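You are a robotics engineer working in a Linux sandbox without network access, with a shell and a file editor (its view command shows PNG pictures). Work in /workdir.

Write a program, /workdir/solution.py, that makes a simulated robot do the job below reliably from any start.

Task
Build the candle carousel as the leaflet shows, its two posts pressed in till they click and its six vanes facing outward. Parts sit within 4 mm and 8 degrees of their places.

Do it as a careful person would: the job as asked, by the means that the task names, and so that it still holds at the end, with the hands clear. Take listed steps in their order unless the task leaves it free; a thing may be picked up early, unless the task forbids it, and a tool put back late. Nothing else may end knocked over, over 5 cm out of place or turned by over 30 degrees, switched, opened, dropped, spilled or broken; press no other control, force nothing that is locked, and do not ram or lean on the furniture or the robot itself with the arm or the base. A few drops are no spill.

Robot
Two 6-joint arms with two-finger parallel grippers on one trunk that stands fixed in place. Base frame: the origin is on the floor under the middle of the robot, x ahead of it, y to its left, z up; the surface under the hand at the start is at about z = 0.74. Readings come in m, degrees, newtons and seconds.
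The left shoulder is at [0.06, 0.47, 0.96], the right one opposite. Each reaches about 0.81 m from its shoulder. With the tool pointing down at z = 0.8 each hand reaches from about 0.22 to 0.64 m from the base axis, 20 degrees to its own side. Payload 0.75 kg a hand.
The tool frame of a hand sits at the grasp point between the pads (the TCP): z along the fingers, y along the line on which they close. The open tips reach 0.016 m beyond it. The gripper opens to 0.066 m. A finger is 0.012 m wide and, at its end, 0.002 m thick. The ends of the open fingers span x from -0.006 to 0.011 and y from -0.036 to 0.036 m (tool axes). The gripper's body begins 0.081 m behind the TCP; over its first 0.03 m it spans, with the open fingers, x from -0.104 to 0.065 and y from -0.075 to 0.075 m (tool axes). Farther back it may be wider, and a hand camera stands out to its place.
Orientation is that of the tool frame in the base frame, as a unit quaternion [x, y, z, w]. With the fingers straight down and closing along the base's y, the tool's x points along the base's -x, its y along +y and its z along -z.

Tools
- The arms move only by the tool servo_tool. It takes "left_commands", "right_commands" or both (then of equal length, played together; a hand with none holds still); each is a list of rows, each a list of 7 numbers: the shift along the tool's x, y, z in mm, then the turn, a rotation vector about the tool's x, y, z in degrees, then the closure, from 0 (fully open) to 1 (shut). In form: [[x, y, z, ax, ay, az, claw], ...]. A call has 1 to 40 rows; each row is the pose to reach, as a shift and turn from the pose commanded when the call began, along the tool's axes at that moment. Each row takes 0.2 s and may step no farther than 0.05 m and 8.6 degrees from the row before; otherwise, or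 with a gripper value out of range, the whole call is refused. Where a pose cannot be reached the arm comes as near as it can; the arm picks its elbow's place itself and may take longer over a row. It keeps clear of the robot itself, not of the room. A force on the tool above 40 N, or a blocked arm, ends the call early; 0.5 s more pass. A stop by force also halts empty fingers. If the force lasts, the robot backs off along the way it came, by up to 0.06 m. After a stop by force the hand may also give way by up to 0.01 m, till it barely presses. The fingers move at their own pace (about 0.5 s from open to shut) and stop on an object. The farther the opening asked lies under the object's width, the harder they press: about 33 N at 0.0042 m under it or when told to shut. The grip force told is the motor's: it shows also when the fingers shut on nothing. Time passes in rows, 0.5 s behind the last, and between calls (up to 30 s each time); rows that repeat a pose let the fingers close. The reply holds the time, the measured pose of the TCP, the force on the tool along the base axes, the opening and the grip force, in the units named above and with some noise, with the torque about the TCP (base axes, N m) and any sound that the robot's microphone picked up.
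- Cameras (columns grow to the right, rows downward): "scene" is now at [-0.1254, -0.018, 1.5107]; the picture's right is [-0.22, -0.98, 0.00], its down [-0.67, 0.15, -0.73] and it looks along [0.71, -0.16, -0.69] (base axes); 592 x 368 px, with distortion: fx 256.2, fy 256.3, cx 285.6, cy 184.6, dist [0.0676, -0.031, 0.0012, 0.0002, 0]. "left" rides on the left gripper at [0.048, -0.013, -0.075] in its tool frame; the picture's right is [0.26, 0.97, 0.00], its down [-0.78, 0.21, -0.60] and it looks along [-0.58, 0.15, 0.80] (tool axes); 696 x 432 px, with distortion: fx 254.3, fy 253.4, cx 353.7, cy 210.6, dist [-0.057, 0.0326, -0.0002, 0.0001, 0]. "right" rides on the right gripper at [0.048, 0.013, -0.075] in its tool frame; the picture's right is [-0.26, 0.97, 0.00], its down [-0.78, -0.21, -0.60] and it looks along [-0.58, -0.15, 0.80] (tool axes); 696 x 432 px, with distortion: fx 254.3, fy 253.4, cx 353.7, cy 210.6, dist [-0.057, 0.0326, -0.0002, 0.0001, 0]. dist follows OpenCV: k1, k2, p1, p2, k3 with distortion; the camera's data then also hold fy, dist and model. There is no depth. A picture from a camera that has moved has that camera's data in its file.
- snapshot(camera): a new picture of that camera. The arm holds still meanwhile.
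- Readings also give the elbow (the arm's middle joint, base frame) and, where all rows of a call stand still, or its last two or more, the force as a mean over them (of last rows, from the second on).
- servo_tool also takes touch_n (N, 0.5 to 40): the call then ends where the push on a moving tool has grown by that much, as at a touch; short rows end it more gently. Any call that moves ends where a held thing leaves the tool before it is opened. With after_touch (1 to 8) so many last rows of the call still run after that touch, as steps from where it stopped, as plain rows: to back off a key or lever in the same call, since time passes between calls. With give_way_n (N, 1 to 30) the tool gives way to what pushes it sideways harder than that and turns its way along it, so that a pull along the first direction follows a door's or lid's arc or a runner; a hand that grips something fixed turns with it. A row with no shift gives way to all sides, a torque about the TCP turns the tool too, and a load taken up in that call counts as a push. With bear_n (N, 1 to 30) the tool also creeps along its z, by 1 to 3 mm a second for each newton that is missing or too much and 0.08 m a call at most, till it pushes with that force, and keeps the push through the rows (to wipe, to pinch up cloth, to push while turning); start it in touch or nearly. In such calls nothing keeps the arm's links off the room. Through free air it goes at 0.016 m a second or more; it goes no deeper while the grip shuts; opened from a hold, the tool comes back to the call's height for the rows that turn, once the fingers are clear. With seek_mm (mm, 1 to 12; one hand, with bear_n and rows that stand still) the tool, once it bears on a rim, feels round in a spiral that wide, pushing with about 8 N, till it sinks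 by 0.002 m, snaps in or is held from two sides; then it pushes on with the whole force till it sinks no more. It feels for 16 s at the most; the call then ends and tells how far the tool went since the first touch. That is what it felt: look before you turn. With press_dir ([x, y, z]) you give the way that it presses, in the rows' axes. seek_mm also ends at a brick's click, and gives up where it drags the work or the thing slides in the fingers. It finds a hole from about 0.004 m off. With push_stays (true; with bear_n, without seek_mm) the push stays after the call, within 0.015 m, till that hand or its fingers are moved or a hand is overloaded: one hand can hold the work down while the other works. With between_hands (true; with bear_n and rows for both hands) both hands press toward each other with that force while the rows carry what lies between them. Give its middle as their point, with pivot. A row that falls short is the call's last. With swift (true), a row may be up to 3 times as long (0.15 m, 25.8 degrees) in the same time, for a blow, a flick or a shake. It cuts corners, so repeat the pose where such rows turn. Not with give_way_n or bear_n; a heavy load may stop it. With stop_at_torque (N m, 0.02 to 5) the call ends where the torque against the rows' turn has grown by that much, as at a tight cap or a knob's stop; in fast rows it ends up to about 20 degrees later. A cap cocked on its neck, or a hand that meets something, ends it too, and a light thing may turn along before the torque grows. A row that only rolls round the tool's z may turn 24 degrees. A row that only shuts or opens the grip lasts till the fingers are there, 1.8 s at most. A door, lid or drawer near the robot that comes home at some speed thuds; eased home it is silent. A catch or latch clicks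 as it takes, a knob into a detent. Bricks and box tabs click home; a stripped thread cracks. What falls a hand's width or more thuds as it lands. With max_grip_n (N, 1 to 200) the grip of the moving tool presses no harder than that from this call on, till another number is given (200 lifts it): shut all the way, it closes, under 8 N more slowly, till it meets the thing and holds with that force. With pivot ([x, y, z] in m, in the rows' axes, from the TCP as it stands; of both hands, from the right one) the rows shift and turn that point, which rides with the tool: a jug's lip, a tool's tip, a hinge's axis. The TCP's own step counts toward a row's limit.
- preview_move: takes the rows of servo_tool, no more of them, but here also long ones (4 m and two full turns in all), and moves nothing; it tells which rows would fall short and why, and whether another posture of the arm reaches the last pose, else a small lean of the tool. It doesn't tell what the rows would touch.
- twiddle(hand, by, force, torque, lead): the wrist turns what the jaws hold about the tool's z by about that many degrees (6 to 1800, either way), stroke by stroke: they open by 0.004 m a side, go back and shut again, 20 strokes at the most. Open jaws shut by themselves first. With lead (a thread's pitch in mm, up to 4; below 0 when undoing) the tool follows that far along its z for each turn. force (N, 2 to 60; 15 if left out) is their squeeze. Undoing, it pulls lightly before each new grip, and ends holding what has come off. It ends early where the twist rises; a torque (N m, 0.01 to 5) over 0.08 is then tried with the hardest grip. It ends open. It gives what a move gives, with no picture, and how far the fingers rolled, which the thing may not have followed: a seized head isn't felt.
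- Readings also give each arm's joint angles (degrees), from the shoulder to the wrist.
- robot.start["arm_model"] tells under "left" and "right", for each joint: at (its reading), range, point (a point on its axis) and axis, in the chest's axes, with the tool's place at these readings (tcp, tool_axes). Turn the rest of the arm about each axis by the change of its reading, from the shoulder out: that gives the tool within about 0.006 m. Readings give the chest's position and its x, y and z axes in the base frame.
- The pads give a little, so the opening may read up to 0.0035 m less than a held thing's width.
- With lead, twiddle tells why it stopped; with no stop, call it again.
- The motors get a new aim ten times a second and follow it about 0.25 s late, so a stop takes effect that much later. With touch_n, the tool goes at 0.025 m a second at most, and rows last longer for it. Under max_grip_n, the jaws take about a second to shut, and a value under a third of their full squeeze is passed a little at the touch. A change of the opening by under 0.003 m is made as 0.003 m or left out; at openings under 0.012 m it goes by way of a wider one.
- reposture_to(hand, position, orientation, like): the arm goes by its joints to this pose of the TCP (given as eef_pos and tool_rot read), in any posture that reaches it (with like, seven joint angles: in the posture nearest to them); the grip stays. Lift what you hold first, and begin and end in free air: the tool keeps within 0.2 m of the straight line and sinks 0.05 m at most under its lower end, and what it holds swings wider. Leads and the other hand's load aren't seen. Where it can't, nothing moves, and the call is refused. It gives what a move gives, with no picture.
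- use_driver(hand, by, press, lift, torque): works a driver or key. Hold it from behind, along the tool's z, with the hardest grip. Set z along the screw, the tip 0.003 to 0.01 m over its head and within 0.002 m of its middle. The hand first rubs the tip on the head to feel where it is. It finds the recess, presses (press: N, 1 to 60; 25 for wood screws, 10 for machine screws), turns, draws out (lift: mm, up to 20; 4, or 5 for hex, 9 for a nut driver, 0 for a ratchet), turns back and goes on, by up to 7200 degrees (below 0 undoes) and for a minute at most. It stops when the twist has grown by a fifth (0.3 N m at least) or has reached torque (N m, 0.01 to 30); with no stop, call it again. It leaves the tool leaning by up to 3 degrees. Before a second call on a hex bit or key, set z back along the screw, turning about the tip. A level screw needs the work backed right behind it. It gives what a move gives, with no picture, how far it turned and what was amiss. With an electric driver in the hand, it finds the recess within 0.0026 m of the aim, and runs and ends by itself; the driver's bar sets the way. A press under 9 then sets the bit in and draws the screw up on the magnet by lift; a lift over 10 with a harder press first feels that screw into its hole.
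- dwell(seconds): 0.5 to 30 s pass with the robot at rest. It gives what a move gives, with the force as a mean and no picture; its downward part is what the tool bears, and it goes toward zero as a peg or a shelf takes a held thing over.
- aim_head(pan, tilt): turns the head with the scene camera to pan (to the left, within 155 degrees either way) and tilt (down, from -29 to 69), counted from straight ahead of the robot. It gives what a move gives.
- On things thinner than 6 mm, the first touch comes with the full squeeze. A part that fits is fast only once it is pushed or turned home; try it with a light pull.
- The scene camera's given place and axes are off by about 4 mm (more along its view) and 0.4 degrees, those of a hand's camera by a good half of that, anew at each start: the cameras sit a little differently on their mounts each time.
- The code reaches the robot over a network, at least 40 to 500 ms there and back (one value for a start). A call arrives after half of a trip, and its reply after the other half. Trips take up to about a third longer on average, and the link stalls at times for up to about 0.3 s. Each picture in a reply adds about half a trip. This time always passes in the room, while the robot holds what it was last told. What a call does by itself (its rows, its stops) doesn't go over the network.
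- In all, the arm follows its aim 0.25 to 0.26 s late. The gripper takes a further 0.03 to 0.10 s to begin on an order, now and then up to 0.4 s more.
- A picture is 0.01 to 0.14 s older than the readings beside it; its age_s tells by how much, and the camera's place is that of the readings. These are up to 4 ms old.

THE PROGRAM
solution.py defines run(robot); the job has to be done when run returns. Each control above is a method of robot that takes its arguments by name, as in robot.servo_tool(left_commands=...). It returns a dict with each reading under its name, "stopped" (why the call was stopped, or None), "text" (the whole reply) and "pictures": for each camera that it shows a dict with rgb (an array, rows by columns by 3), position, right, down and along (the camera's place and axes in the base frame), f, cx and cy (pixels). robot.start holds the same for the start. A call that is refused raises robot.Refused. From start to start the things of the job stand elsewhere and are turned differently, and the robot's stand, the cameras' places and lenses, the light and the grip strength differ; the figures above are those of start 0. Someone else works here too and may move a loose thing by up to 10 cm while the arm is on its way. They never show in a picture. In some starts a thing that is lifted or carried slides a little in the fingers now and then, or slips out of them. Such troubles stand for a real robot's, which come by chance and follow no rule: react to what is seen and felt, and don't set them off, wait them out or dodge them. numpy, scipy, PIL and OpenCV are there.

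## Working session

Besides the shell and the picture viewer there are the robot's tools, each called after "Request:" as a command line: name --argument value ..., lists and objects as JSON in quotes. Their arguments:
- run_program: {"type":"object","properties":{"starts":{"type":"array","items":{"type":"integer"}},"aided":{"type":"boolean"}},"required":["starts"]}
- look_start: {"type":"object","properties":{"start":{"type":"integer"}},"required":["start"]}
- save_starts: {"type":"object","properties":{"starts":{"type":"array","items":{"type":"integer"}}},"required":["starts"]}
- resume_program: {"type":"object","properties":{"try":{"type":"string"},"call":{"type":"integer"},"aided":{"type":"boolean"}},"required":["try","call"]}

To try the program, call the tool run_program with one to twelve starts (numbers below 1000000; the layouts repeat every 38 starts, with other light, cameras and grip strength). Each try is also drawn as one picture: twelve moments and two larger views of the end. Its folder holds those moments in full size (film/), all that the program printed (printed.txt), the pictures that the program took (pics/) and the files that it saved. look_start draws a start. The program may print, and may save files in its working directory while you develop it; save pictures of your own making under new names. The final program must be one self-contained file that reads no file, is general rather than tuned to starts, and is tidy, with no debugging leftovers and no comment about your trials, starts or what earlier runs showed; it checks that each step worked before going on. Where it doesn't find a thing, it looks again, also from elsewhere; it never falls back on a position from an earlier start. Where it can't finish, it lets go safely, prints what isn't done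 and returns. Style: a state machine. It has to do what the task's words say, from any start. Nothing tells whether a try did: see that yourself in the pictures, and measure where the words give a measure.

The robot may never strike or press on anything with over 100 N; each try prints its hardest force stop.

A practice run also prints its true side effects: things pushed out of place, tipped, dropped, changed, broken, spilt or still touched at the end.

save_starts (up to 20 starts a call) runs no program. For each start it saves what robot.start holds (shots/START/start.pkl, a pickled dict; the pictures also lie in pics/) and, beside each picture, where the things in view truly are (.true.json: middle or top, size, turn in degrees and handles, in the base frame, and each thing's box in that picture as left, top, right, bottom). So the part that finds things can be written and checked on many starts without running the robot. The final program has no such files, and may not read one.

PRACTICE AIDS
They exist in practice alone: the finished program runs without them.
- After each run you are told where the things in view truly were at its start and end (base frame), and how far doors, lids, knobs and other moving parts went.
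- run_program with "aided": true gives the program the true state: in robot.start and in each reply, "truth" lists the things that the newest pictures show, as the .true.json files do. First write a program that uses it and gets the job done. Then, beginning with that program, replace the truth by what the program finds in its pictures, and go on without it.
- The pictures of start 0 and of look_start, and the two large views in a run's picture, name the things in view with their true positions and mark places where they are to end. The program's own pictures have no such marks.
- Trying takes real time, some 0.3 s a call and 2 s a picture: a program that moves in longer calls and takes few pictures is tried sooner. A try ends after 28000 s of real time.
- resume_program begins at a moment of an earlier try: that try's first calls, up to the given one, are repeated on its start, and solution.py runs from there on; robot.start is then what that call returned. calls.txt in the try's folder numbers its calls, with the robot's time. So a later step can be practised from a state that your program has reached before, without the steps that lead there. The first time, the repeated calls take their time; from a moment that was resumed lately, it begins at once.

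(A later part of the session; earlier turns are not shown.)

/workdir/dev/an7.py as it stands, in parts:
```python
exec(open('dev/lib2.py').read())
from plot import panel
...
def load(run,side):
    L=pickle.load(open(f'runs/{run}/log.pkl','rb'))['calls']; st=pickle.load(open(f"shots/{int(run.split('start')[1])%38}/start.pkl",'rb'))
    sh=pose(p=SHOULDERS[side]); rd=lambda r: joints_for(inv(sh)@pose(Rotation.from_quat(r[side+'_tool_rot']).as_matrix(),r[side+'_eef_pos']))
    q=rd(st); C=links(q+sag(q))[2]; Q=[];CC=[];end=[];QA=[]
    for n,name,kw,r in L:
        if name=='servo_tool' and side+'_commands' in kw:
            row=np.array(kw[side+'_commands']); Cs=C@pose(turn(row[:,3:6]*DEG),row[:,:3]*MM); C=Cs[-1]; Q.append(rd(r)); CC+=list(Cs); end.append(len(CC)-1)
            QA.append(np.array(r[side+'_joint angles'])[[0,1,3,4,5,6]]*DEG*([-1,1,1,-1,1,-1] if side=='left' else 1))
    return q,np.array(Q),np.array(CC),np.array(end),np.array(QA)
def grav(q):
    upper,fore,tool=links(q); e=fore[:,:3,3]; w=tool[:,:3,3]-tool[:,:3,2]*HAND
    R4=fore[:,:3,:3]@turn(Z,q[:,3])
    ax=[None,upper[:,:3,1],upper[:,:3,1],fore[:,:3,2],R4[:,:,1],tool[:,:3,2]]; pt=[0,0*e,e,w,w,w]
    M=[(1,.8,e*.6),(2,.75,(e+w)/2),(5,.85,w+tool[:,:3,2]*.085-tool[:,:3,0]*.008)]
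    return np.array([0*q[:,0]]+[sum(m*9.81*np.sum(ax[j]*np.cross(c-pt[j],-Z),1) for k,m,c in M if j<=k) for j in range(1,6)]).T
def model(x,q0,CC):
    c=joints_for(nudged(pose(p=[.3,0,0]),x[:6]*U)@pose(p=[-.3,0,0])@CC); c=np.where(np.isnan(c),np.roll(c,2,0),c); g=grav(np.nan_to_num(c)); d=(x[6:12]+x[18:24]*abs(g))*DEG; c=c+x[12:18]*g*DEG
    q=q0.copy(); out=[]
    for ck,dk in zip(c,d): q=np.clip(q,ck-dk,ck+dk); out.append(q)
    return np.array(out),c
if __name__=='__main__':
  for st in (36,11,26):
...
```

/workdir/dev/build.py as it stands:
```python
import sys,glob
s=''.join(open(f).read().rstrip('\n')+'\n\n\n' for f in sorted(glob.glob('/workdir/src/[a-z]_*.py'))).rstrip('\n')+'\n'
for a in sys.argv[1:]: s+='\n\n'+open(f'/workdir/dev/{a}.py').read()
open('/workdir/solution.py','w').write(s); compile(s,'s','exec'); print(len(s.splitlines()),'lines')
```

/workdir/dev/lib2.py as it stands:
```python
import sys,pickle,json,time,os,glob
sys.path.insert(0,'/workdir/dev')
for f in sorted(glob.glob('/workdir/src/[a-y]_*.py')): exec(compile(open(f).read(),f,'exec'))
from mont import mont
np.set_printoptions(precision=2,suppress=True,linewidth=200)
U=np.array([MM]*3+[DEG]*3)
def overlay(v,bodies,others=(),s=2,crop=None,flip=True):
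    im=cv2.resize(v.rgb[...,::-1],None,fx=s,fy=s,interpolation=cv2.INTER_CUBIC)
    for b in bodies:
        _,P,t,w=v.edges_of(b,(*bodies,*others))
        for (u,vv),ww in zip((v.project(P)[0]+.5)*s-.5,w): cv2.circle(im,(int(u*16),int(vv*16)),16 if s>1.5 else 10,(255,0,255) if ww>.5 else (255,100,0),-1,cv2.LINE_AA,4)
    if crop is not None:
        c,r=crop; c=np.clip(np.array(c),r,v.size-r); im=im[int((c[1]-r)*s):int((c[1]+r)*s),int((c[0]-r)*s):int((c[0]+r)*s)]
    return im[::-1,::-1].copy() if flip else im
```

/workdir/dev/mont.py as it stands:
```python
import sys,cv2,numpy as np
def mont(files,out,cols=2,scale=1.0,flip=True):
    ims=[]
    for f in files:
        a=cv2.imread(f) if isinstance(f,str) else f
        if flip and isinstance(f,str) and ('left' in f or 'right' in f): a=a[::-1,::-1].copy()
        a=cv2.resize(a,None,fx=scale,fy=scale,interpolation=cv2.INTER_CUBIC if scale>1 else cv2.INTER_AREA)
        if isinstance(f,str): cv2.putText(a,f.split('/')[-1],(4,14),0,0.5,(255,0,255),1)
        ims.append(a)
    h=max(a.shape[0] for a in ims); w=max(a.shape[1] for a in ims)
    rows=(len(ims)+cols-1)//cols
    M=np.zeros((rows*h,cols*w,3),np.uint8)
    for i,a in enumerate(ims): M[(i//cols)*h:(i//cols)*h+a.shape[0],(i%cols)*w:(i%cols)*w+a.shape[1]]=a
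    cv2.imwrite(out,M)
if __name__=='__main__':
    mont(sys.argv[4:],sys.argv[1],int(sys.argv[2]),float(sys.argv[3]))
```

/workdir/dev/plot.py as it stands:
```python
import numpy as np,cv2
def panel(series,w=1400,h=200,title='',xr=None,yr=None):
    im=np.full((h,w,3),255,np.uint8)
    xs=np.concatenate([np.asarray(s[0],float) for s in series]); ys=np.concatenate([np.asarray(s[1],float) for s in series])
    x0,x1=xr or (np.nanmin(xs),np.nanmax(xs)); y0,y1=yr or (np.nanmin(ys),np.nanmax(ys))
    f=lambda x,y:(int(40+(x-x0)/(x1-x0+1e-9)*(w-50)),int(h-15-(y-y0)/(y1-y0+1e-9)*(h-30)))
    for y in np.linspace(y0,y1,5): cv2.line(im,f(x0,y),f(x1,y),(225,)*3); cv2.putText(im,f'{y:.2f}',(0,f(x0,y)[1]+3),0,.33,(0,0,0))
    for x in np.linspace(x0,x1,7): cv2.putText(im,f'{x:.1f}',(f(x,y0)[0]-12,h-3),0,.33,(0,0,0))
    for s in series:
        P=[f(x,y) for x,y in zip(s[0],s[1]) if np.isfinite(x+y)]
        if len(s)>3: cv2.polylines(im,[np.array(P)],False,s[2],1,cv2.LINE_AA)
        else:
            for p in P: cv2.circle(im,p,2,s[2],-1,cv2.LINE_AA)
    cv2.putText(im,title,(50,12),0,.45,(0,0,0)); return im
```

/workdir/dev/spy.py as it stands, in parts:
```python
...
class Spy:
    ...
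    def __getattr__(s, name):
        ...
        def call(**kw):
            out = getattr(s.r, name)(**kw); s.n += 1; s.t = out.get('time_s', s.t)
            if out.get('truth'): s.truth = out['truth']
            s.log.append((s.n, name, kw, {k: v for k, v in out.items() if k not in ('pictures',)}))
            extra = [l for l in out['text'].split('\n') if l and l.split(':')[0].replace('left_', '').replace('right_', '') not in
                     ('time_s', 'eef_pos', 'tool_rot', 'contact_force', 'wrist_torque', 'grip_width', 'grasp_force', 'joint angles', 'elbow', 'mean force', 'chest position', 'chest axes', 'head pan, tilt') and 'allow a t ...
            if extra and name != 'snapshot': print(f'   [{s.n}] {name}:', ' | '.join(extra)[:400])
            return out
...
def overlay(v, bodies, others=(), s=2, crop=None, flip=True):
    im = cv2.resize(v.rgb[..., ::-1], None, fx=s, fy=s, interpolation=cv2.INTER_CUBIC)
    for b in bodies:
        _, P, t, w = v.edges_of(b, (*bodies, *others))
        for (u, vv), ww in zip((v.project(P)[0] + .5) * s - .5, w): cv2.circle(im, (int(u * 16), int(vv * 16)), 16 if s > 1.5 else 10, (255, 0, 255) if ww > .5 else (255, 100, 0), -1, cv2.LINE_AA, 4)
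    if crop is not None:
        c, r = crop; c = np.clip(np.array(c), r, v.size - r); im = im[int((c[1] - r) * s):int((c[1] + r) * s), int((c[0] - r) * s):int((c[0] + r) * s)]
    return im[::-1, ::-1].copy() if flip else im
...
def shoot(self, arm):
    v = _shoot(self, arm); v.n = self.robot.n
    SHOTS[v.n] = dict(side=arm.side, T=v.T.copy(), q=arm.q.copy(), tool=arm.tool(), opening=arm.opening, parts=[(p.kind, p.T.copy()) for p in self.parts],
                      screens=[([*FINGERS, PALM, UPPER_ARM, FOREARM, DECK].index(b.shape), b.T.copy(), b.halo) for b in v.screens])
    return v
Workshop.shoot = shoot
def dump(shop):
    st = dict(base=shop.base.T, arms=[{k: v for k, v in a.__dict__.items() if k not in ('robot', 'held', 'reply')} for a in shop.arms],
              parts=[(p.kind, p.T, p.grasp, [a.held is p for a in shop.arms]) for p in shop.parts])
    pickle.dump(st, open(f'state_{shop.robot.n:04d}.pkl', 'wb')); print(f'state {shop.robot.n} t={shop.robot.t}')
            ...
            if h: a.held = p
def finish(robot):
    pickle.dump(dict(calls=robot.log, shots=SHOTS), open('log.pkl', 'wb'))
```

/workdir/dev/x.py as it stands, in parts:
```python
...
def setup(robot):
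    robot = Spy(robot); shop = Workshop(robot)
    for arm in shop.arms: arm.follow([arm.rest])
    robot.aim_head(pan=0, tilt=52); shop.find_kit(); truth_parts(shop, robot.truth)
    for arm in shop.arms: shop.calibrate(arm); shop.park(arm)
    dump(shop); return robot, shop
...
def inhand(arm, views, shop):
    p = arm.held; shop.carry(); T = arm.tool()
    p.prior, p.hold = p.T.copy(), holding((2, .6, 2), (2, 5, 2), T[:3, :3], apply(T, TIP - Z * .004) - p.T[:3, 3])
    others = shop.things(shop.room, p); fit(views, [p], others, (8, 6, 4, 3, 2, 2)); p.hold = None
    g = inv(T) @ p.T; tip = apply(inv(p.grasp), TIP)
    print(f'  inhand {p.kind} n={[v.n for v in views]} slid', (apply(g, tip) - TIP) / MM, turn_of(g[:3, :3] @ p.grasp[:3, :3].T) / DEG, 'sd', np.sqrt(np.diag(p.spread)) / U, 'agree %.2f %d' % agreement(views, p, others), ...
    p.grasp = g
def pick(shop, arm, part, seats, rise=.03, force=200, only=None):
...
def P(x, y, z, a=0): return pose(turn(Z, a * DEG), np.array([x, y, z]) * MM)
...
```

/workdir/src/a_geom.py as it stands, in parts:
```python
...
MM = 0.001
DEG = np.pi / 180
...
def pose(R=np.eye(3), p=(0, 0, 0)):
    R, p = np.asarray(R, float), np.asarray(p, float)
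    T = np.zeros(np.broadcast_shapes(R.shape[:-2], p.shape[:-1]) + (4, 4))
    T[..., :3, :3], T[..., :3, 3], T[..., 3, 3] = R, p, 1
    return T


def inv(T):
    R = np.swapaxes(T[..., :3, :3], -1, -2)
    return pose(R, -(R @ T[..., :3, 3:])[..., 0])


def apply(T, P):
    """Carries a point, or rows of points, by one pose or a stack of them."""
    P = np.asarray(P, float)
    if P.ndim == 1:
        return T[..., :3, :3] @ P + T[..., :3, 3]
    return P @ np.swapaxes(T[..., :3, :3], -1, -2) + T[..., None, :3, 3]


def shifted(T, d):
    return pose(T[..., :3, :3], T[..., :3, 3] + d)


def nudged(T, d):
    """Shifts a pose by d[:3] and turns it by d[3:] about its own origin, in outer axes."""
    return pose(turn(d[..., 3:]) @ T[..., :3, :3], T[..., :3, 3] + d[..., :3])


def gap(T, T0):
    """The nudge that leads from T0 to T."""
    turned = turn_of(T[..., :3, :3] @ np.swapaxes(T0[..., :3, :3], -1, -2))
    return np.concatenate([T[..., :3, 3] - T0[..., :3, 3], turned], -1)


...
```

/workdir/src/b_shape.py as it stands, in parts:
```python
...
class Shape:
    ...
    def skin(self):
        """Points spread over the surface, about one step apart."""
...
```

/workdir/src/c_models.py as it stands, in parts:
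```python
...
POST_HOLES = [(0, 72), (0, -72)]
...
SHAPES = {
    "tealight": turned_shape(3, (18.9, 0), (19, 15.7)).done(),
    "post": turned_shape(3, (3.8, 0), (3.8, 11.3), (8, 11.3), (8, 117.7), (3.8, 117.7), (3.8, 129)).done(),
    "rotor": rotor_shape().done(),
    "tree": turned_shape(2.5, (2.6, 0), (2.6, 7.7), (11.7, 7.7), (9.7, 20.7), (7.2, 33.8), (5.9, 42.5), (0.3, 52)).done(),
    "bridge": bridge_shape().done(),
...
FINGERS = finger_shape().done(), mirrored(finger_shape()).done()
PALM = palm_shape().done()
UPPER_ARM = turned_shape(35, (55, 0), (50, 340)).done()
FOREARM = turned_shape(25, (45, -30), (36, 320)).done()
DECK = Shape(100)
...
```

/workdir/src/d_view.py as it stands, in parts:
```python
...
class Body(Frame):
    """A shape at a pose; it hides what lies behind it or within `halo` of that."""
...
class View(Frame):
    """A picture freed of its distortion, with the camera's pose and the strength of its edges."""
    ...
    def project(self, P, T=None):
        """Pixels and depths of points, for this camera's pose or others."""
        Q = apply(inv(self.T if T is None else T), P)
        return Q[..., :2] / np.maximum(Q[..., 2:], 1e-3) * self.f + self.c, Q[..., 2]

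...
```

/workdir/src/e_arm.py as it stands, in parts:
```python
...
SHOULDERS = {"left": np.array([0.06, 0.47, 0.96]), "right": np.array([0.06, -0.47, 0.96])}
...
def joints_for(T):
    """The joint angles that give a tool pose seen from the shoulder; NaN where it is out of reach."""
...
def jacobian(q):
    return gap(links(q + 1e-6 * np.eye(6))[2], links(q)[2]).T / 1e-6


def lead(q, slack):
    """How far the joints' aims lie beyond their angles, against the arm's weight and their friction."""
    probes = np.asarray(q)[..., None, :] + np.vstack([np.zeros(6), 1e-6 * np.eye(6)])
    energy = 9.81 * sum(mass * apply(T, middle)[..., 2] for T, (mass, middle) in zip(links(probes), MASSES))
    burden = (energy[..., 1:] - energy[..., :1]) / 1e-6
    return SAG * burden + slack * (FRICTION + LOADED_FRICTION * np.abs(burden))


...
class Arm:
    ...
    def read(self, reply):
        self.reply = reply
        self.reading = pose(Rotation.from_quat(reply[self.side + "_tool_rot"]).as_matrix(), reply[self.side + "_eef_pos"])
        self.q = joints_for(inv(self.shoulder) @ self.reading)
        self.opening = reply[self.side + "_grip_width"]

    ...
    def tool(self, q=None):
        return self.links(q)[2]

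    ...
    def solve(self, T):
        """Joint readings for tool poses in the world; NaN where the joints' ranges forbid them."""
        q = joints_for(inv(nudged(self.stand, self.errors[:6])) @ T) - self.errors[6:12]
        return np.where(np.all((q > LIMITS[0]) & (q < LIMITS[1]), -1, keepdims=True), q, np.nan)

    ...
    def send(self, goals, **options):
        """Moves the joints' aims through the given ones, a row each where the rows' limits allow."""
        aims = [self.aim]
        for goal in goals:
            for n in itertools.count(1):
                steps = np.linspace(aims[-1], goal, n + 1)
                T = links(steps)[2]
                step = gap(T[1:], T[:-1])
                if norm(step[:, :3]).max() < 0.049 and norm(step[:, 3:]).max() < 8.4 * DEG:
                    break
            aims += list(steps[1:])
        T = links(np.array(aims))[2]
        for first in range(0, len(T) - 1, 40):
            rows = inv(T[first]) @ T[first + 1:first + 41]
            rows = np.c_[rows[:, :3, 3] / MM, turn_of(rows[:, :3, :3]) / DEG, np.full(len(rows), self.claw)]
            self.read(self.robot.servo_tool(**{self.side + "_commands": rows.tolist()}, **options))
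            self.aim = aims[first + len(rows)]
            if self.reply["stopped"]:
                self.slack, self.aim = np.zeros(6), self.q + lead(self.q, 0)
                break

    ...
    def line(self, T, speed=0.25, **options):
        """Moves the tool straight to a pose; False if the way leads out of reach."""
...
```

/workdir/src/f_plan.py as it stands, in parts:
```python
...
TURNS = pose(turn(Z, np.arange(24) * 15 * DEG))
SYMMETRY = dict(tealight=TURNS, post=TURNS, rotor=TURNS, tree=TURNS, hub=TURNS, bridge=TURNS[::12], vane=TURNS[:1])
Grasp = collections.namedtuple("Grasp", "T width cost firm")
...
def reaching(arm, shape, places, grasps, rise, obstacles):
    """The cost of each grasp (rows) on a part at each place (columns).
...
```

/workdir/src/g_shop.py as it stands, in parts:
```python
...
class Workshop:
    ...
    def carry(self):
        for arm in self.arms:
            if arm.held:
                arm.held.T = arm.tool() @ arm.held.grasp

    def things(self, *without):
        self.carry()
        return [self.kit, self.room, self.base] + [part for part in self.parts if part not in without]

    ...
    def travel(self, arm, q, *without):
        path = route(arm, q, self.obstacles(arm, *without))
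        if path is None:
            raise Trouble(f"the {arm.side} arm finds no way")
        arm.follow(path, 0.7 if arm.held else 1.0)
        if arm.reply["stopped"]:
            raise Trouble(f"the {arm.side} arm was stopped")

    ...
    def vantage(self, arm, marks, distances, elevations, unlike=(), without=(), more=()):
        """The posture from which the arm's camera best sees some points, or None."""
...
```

```bash
cd /workdir; ls runs/012_start36/pics/*.png | xargs -n1 basename | tr '\n' ' '; python dev/mont.py pics/m.png 2 1.0 runs/012_start36/pics/{097,100,103,105}_*.png; cat runs/012_start36/calls.txt | sed -n 95,112p | cut -c1-200
```

```text
000_left.png 000_right.png 000_scene.png 005_scene.png 008_left.png 010_left.png 013_left.png 015_left.png 018_left.png 020_left.png 023_left.png 025_left.png 029_right.png 032_right.png 034_right.png 037_right.png 039_right.png 042_right.png 044_right.png 047_right.png 052_left.png 062_left.png 066_left.png 069_right.png 073_left.png 077_left.png 078_right.png 084_left.png 093_left.png 097_left.png 100_right.png 103_right.png 105_right.png 112_left.png 114_right.png 119_left.png 124_left.png 130_left.png 136_left.png 139_left.png 147_left.png 151_left.png 152_right.png 157_left.png 164_left.png 167_left.png 170_right.png 174_left.png 179_left.png 185_left.png 190_left.png 193_left.png 200_left.png 204_left.png 205_right.png 210_left.png 216_left.png 219_left.png 221_right.png 223_right.png 225_right.png 230_left.png 232_right.png 236_left.png 242_left.png 247_left.png 253_left.png 256_left.png 259_left.png 260_right.png 95 202.2 s servo_tool
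96 203.5 s servo_tool
97 204.9 s servo_tool
98 207.1 s servo_tool
99 207.5 s snapshot
100 209.3 s servo_tool
101 210.9 s servo_tool
102 212.3 s servo_tool
103 214.2 s servo_tool
104 214.6 s snapshot
105 216.3 s servo_tool
106 217.8 s servo_tool
107 219.1 s servo_tool
108 221.4 s servo_tool
109 221.7 s snapshot
110 223.5 s servo_tool
111 225.9 s servo_tool
112 226.3 s snapshot
```

View /workdir/pics/m.png

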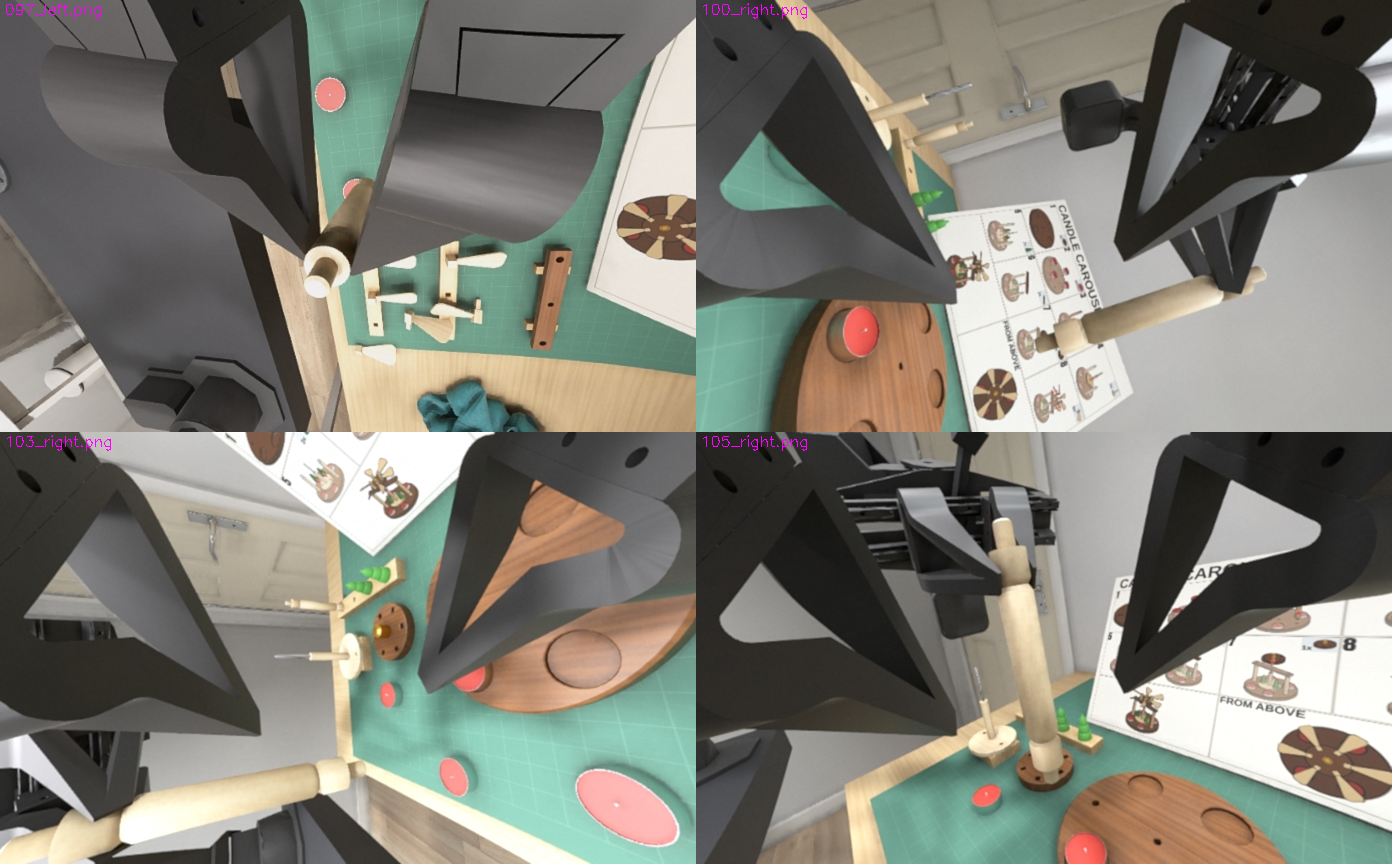

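```bash
cd /workdir; cat > dev/z1.py <<'EOF'
exec(open('dev/lib2.py').read())
def load_pic(f):
    j=json.load(open(f.replace('.png','.json'))); j['rgb']=cv2.imread(f)[...,::-1].copy(); return j
def run_views(run):
    L=pickle.load(open(f'runs/{run}/log.pkl','rb')); S=L['shots']
    files=[f for f in sorted(glob.glob(f'runs/{run}/pics/*.png'),key=lambda f:int(os.path.basename(f).split('_')[0])) if not os.path.basename(f).startswith('000') and 'scene' not in f]
    out={}
    for f,(n,s) in zip(files,sorted(S.items())):
        assert s['side'] in f
        v=View(load_pic(f),s['T']); v.screens=[Body([*FINGERS,PALM,UPPER_ARM,FOREARM,DECK][i],T,halo=h) for i,T,h in s['screens']]; v.info=s; v.n=n; out[n]=v
    return out
if __name__=='__main__':
    V=run_views('012_start36'); ims=[]
    for n,kind,z in [(79,'post',.008),(83,'post',.008),(83,'post',.12),(186,'rotor',.008),(188,'rotor',.008),(190,'rotor',.008)]:
        v=V[n]; T=max([T for k,T in v.info['parts'] if k==kind],key=lambda T:T[2,3]); c=v.project(apply(T,Z*z))[0]
        c=np.clip(c,50,v.size-50).astype(int); ims.append(cv2.resize(v.rgb[c[1]-50:c[1]+50,c[0]-50:c[0]+50,::-1],None,fx=4.6,fy=4.6,interpolation=cv2.INTER_CUBIC)[::-1,::-1])
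    mont(ims,'pics/m.png',3)
EOF
python dev/z1.py
```

```text
(no output)
```

View /workdir/pics/m.png

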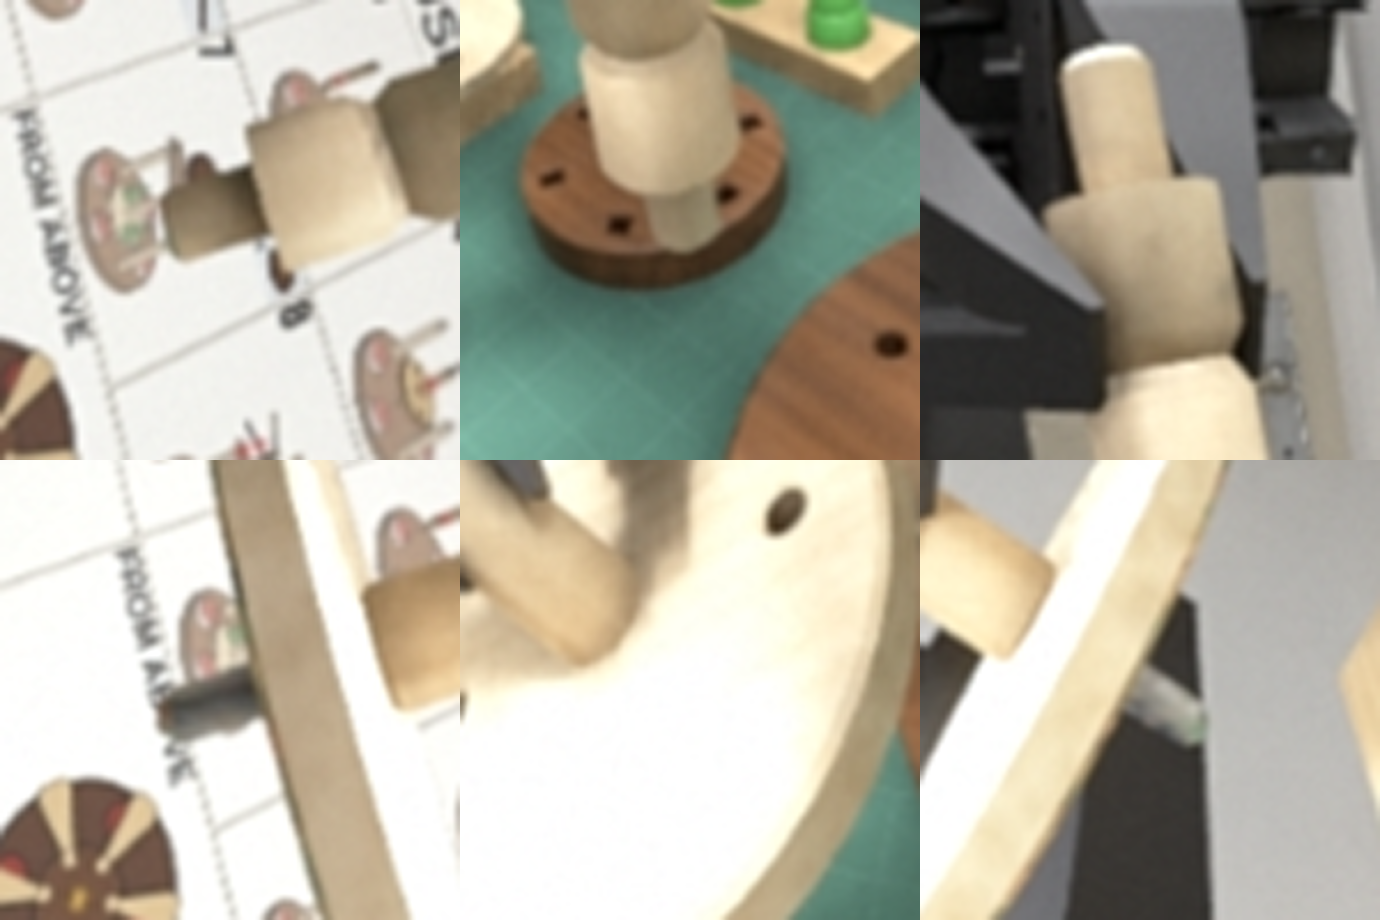

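```bash
cd /workdir; cat > dev/an9.py <<'EOF'
import sys; sys.argv=['x']; exec(open('dev/an7.py').read().split("if __name__")[0])
sag=lambda q: lead(q,0)
x=np.r_[0,0,4.8,0,0,0, .14,.55,.4,.18,.24,.2, 0,.17,.1,.6,.45,.6, 0,.075,0,0,0,0]
for st in (36,11,26):
    for side in SHOULDERS:
        run=f'010_start{st}'
        q0,Q,CC,end,QA=load(run,side)
        L=[r for n,name,kw,r in pickle.load(open(f'runs/{run}/log.pkl','rb'))['calls'] if name=='servo_tool' and side+'_commands' in kw]
        W=np.array([np.r_[r[side+'_contact_force'],r[side+'_wrist_torque']] for r in L])
        tau=np.array([jacobian(q).T@w for q,w in zip(Q,W)])
        def f(y): return np.nan_to_num((model(np.r_[y,x[6:]],q0,CC)[0][end]-Q).ravel()/DEG)
        y=least_squares(f,x[:6],loss='soft_l1',f_scale=.15,max_nfev=6,diff_step=1e-3).x
        c=joints_for(nudged(pose(p=[.3,0,0]),y*U)@pose(p=[-.3,0,0])@CC)[end]; g=grav(Q); E=c-Q; ok=np.isfinite(E).all(1)&(np.abs(E).max(1)<3*DEG)
        print(st,side,len(Q),y)
        for j in range(6):
            A=np.c_[E[ok,j],g[ok,j],np.ones(ok.sum())]; co=np.linalg.lstsq(A,tau[ok,j],rcond=None)[0]
            print('   J',j+1,'k,g,c',co,'res',np.std(tau[ok,j]-A@co).round(3),'tau sd',tau[ok,j].std().round(3),'pct',np.percentile(tau[ok,j],[5,25,75,95]))
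EOF
OMP_NUM_THREADS=1 python dev/an9.py
```

```text
36 left 131 [ 0.66 -0.22 -0.92  0.22  0.19 -0.14]
   J 1 k,g,c [-56.03   0.    -0.04] res 0.422 tau sd 0.449 pct [-0.77 -0.4   0.24  0.58]
   J 2 k,g,c [-46.17   0.1   -1.64] res 1.024 tau sd 1.291 pct [-1.83 -1.41  0.8   2.04]
   J 3 k,g,c [-159.49    1.04   -4.77] res 1.243 tau sd 1.722 pct [-2.21 -1.29  1.45  3.1 ]
   J 4 k,g,c [ 1.19 -0.05  0.02] res 0.126 tau sd 0.126 pct [-0.18 -0.06  0.11  0.23]
   J 5 k,g,c [23.7  -0.22  0.32] res 1.134 tau sd 1.143 pct [-1.37 -0.39  0.87  2.36]
   J 6 k,g,c [ 0.17 -0.6   0.  ] res 0.036 tau sd 0.037 pct [-0.05 -0.02  0.03  0.07]
36 right 131 [-0.4  -0.07 -1.39 -0.27  0.26 -0.03]
   J 1 k,g,c [-31.76   0.    -0.03] res 0.395 tau sd 0.404 pct [-0.69 -0.25  0.18  0.7 ]
   J 2 k,g,c [-38.05   0.01  -0.69] res 1.097 tau sd 1.258 pct [-1.74 -1.31  0.86  2.15]
   J 3 k,g,c [-205.52   -0.11   -0.67] res 0.989 tau sd 1.989 pct [-2.57 -1.56  1.87  3.07]
   J 4 k,g,c [ 0.21 -0.1   0.01] res 0.164 tau sd 0.165 pct [-0.26 -0.08  0.12  0.26]
   J 5 k,g,c [50.13  0.97  0.  ] res 1.113 tau sd 1.146 pct [-1.89 -0.47  0.52  1.94]
   J 6 k,g,c [ 0.52  0.06 -0.  ] res 0.032 tau sd 0.032 pct [-0.05 -0.02  0.02  0.05]
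11 left 131 [ 0.4   0.26 -0.24  0.23  0.09 -0.08]
   J 1 k,g,c [-48.05   0.    -0.03] res 0.375 tau sd 0.407 pct [-0.65 -0.27  0.22  0.56]
   J 2 k,g,c [-36.14  -0.    -0.63] res 1.011 tau sd 1.18 pct [-1.68 -1.14  0.66  2.09]
   J 3 k,g,c [-171.55   -0.59    1.06] res 1.01 tau sd 1.754 pct [-2.4  -1.42  1.41  2.88]
   J 4 k,g,c [-1.    0.17 -0.  ] res 0.129 tau sd 0.132 pct [-0.22 -0.08  0.1   0.23]
   J 5 k,g,c [51.76  0.42  0.08] res 1.009 tau sd 1.061 pct [-1.59 -0.39  0.67  1.92]
   J 6 k,g,c [-0.4  -0.04  0.  ] res 0.033 tau sd 0.033 pct [-0.05 -0.03  0.03  0.05]
11 right 131 [-0.   -0.43  3.97 -0.22 -0.21  0.21]
   J 1 k,g,c [-32.41   0.     0.08] res 0.392 tau sd 0.405 pct [-0.63 -0.29  0.37  0.61]
   J 2 k,g,c [-41.67  -0.03  -0.95] res 1.109 tau sd 1.239 pct [-1.73 -1.43  0.93  1.67]
   J 3 k,g,c [-94.23  -0.84   2.29] res 1.613 tau sd 1.867 pct [-2.34 -1.4   1.77  3.29]
   J 4 k,g,c [-1.35 -0.01  0.01] res 0.128 tau sd 0.128 pct [-0.16 -0.07  0.1   0.22]
   J 5 k,g,c [29.22 -0.17  0.1 ] res 1.146 tau sd 1.161 pct [-1.5  -0.47  1.03  2.32]
   J 6 k,g,c [-1.02  0.01  0.  ] res 0.036 tau sd 0.037 pct [-0.06 -0.03  0.03  0.05]
26 left 131 [ 0.46  0.78  2.74  0.42 -0.14 -0.11]
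   J 1 k,g,c [-51.75   0.    -0.  ] res 0.688 tau sd 0.706 pct [-1.21 -0.39  0.5   1.07]
   J 2 k,g,c [-7.46 -0.08  0.31] res 1.233 tau sd 1.243 pct [-2.05 -1.5   0.57  1.8 ]
   J 3 k,g,c [-175.32    0.32   -1.99] res 1.479 tau sd 2.291 pct [-3.02 -1.82  2.25  3.75]
   J 4 k,g,c [-6.93 -0.04  0.04] res 0.157 tau sd 0.162 pct [-0.3  -0.09  0.11  0.25]
   J 5 k,g,c [87.4   0.3   0.13] res 1.478 tau sd 1.589 pct [-2.12 -0.92  1.68  2.84]
   J 6 k,g,c [-0.01  0.36 -0.01] res 0.039 tau sd 0.04 pct [-0.07 -0.04  0.02  0.05]
26 right 131 [-0.27 -0.29 -1.69 -0.28  0.31 -0.09]
   J 1 k,g,c [-45.54   0.    -0.02] res 0.318 tau sd 0.333 pct [-0.49 -0.22  0.16  0.58]
   J 2 k,g,c [-53.99  -0.02  -0.51] res 0.909 tau sd 1.212 pct [-1.7  -1.24  0.63  2.13]
   J 3 k,g,c [-203.51    0.03   -1.07] res 0.804 tau sd 1.781 pct [-2.33 -1.52  1.77  2.77]
   J 4 k,g,c [ 2.53 -0.1  -0.03] res 0.145 tau sd 0.147 pct [-0.27 -0.13  0.08  0.21]
   J 5 k,g,c [18.77  0.61  0.  ] res 0.868 tau sd 0.877 pct [-1.52 -0.34  0.54  1.53]
   J 6 k,g,c [-0.97 -0.08  0.  ] res 0.033 tau sd 0.034 pct [-0.05 -0.03  0.03  0.06]
```

```bash
cd /workdir; python - <<'EOF'
s=open('dev/spy.py').read()
a=s.index('def dump(shop):'); b=s.index('def finish(robot):')
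s=s[:a]+'''def named():
    out = {id(v): k for k, v in globals().items() if isinstance(v, (Shape, type)) and not k.startswith('_')}
    out.update({id(v): f'SHAPES[{k!r}]' for k, v in SHAPES.items()}); out.update({id(v): f'FINGERS[{k}]' for k, v in enumerate(FINGERS)})
    return out
def dump(shop):
    names = named()
    class Pk(pickle.Pickler):
        def persistent_id(s, o):
            if o is shop.robot: return 'ROBOT'
            if isinstance(o, View): return 'None'
            if isinstance(o, dict) and 'pictures' in o: return repr({k: v for k, v in o.items() if k not in ('pictures', 'truth')}).replace('array', 'np.array')
            return names.get(id(o))
    with open(f'state_{shop.robot.n:04d}.pkl', 'wb') as f: Pk(f).dump(shop)
    print(f'state {shop.robot.n} t={shop.robot.t}')
def restore(robot, run, n):
    class Up(pickle.Unpickler):
        def persistent_load(s, name): return robot if name == 'ROBOT' else eval(name, globals())
    robot.n = n
    return Up(open(f'/workdir/runs/{run}/state_{n:04d}.pkl', 'rb')).load()
'''+s[b:]
s=s.replace("and 'allow a turn' not in l]","and 'allow a turn' not in l and not l.startswith('stops so far')]")
open('dev/spy.py','w').write(s)
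s=open('src/e_arm.py').read()
s=s.replace("self.slack, self.aim = np.zeros(6), self.q + lead(self.q, 0)\n                break","self.slack, self.aim = np.zeros(6), self.q\n                break")
open('src/e_arm.py','w').write(s)
EOF
cat > dev/e4.py <<'EOF'
def run(robot):
    try:
        robot, shop = setup(robot); L, R = shop.arms
        of = lambda k: [p for p in shop.parts if p.kind == k]
        post = of('post')[0]; seat = P(*POST_HOLES[0], 5.7); pick(shop, L, post, [seat])
        arm = L; sym = SYMMETRY['post']; depth = .0113; part = post
        g = Grasp(inv(part.grasp)[None], np.array([arm.opening]), 0, 0); c = reaching(arm, Shape0, seat @ sym, g, Z * (depth + .01), shop.things(part))[0]; k = np.argmin(c)
        goal = lambda h, offset=0: shifted(seat @ sym[k], Z * h + offset) @ inv(part.grasp)
        shop.travel(arm, arm.solve(goal(depth + .025))); dump(shop)
        rec = []
        for j, step, n in ((0, .05, 10), (1, .15, 14), (2, .1, 12), (3, .08, 10), (4, .08, 10)):
            for sg in (1, -1, 1):
                for i in range(n if sg < 0 or j != 1 else 12):
                    arm.send([arm.aim + np.eye(6)[j] * step * DEG * sg * (-1 if j == 1 else 1)]); rec.append((j, arm.aim.copy(), arm.q.copy(), robot.t))
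        pickle.dump(rec, open('steps.pkl', 'wb'))
        arm.line(goal(depth + .04)); arm.line(goal(depth + .008)); shop.carry(); V = [shop.shoot(arm)]
        Pm = np.vstack([apply(part.T, part.shape.skin[part.shape.skin[:, 2] < .015][::10]), apply(seat, Z * depth + TURNS[:, :3, 0] * .005) + Z * .001])
        qv = shop.vantage(R, Pm, (.08, .12, .18, .25), (15, 30, 45), [V[0].T[:3, 3]], [part], [part])
        shop.travel(R, qv); V.append(shop.shoot(R)); inhand(arm, V, shop); dump(shop)
        def off(): shop.carry(); return gap(part.T, seat @ sym[k]) / U
        for d in ((1.5, 0), (0, -2), (-2, 2), (0, 0), (3, 1)):
            arm.line(goal(depth + .02, np.r_[d, 0] * MM)); arm.line(goal(depth + .003, np.r_[d, 0] * MM), .1); print('start', d, off()); t = robot.t; q = arm.q
            arm.read(robot.servo_tool(left_commands=[[0] * 6 + [1]] * 2, bear_n=8, seek_mm=5, press_dir=(arm.reading[:3, :3].T @ -Z).tolist()))
            print('  after', off(), 't', robot.t - t, arm.reply['left_contact_force'], arm.opening); shop.shoot(R)
            arm.slack = np.sign(arm.q - q) * 0; arm.aim = arm.q + lead(arm.q, 0)
            arm.line(shifted(arm.tool(), Z * .03), .1); print('  out', off()); inhand(arm, [shop.shoot(arm), shop.shoot(R)], shop)
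    except Exception: traceback.print_exc(file=__import__('sys').stdout)
    finish(robot)
EOF
python dev/build.py spy x e4
```

```text
1273 lines
```

Request:
run_program --starts '[36]' --aided true

```text
start 36: the program ran to its end; ended at 407 s after 252 calls; force stops 0; side effects: carousel post is still touched; picture: runs/013_start36/film.png
truly, at the start (base frame, m): red tealight middle [0.333, -0.104, 0.757], turned -159.0 degrees; red tealight middle [0.314, 0.023, 0.757], turned -106.0 degrees; red tealight middle [0.316, 0.15, 0.757], turned 57.0 degrees; red tealight middle [0.402, 0.132, 0.757], turned -90.0 degrees; carousel rotor middle [0.475, 0.232, 0.829], turned -90.0 degrees; little tree middle [0.58, 0.157, 0.784], turned -90.0 degrees; little tree middle [0.58, 0.107, 0.784], turned -90.0 degrees; bridge bar middle [0.59, -0.283, 0.765], turned -90.0 degrees; vane hub middle [0.495, 0.117, 0.768], turned -90.0 degrees; carousel vane middle [0.371, -0.208, 0.767], turned 0.0 degrees; carousel vane middle [0.371, -0.273, 0.767], turned 0.0 degrees; carousel vane middle [0.424, -0.333, 0.771], turned -3.0 degrees; carousel vane middle [0.486, -0.208, 0.767], turned 0.0 degrees; carousel vane middle [0.468, -0.294, 0.765], turned 163.0 degrees; carousel vane middle [0.334, -0.418, 0.754], turned -1.0 degrees; carousel post middle [0.58, 0.262, 0.817], turned -90.0 degrees
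truly, at the end (base frame, m): red tealight middle [0.333, -0.104, 0.757], turned -159.0 degrees; red tealight middle [0.314, 0.023, 0.757], turned -106.0 degrees; red tealight middle [0.316, 0.15, 0.757], turned 57.0 degrees; red tealight middle [0.402, 0.132, 0.757], turned -90.0 degrees; carousel rotor middle [0.475, 0.232, 0.829], turned -90.0 degrees; little tree middle [0.58, 0.157, 0.784], turned -90.0 degrees; little tree middle [0.58, 0.107, 0.784], turned -90.0 degrees; bridge bar middle [0.59, -0.283, 0.765], turned -90.0 degrees; vane hub middle [0.495, 0.117, 0.768], turned -90.0 degrees; carousel vane middle [0.371, -0.208, 0.767], turned 0.0 degrees; carousel vane middle [0.371, -0.273, 0.767], turned 0.0 degrees; carousel vane middle [0.423, -0.334, 0.771], turned -4.0 degrees; carousel vane middle [0.486, -0.208, 0.767], turned 0.0 degrees; carousel vane middle [0.469, -0.302, 0.766], turned 165.0 degrees; carousel vane middle [0.334, -0.418, 0.754], turned -1.0 degrees; carousel post middle [0.481, 0.017, 0.846], turned -121.0 degrees
[-0.47  0.31 -3.38  0.2   0.3  -0.28] 0.0144
  inhand post n=[47] slid [ 0.6   0.58 -0.32] [ 0.44 -0.58  0.27] sd [0.52 0.31 0.68 0.23 0.51 1.97] agree 0.87 94 open 0.0144
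state 48 t=91.0
  inhand post n=[215, 217] slid [-0.62  0.26  1.29] [-0.29  0.46  0.19] sd [0.26 0.37 0.36 0.28 0.32 1.98] agree 0.76 147 open 0.0144
state 217 t=278.1
start (1.5, 0) [ 1.58 -0.2  17.   -0.16 -0.19  0.11]
   [220] servo_tool: the left tool went since the first touch: [0.0064, 0.0001, -0.0041]
  after [10.61 -5.17  7.32 -1.85 -0.5   0.51] t 18.100000000000023 [-5.8, 4.5, 10.2] 0.0144
  out [ 9.5   0.72 24.1  -0.63  0.4   0.36]
  inhand post n=[223, 224] slid [ 1.33 -0.35  0.19] [ 0.03  0.39 -0.1 ] sd [0.54 0.51 0.47 0.37 0.47 1.99] agree 0.44 157 open 0.0144
start (0, -2) [-1.22 -0.77 10.16  0.27  0.39 -0.4 ]
   [227] servo_tool: the left tool went since the first touch: [0.0021, 0.0014, -0.0028]
  after [  7.77 -11.54   3.79  -3.38  -2.12  -0.82] t 19.0 [0.7, -3.4, 11.4] 0.0144
  out [ 4.55 -3.31 14.76 -1.63 -0.78 -0.75]
  inhand post n=[230, 231] slid [0.55 0.03 0.85] [-0.47  0.5   0.18] sd [0.4  0.49 0.45 0.41 0.44 1.98] agree 0.37 158 open 0.0144
start (-2, 2) [-2.32  2.67 14.3   0.24 -0.08 -0.14]
   [234] servo_tool: the left tool went since the first touch: [0.0057, -0.0012, -0.0034]
  after [ 7.1  -8.23 -1.18 -2.53 -1.15 -0.25] t 19.299999999999955 [-8.9, 4.9, 7.9] 0.0144
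  out [ 9.3   3.89  9.79 -0.64 -0.13 -0.39]
  inhand post n=[237, 238] slid [ 1.1   0.02 -0.62] [-0.54 -1.1   0.23] sd [0.57 0.58 0.59 0.46 0.52 1.92] agree 0.36 157 open 0.0144
start (0, 0) [-0.08 -0.37 14.34  0.03  0.19 -0.02]
   [241] servo_tool: the left tool went since the first touch: [0.0014, 0.0032, -0.0066]
  after [ 2.23 -4.28 -9.71 -2.27 -0.04  3.09] t 18.69999999999999 [-6.4, 3.1, 8.5] 0.0144
  out [2.4  7.43 2.12 0.04 0.65 2.62]
  inhand post n=[244, 245] slid [ 0.8   0.39 -0.08] [-0.81 -1.08  0.76] sd [0.64 0.61 0.78 0.49 0.64 1.88] agree 0.38 150 open 0.0144
start (3, 1) [ 4.53  0.61 16.37 -0.1  -0.1  -0.07]
   [248] servo_tool: the left tool went since the first touch: [0.0034, -0.0031, -0.0099] | stopped in row 2 (left hand): it sank and bears again, or is held from two sides; the commanded pose is now the measured one
  after [ 17.44 -13.79 -21.43  -3.23  -2.78   0.02] t 13.0 [1.9, -1.5, 0.0] 0.0144
  out [ 15.67 -12.24   2.69  -2.73  -2.34   0.11]
  inhand post n=[251, 252] slid [-0.26  0.1   0.07] [-0.95 -0.56  0.35] sd [0.62 0.63 0.85 0.55 0.63 1.89] agree 0.32 158 open 0.0144
```

```bash
cd /workdir; cat > dev/z2.py <<'EOF'
__name__='z'; exec(open('dev/z1.py').read())
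V=run_views('013_start36'); ims=[]
for n in (217,221,224,228,235,242,249,252):
    v=V[n]; c=v.project(np.array([0,.072,.05]))[0]
    ps=[Body(SHAPES[k],T) for k,T in v.info['parts'] if k=='post'][:1]
    ims.append(overlay(v,ps,s=1.3,crop=(c,130)))
mont(ims,'pics/m.png',4)
from plot import panel
rec=pickle.load(open('runs/013_start36/steps.pkl','rb')); ims=[]
for j in range(5):
    r=[x for x in rec if x[0]==j]; A=np.array([x[1] for x in r])/DEG; Q=np.array([x[2] for x in r])/DEG
    ims.append(panel([(A[:,j]-A[0,j],Q[:,j]-Q[0,j],(0,0,0),'l')]+[(A[:,j]-A[0,j],Q[:,k]-Q[0,k],c) for k,c in zip(range(6),[(0,0,255),(0,160,0),(255,0,0),(0,200,200),(200,0,200),(150,150,150)])],w=460,h=330,title=f'J{j+1}'))
mont(ims,'pics/m2.png',3)
EOF
python dev/z2.py
```

```text
(no output)
```

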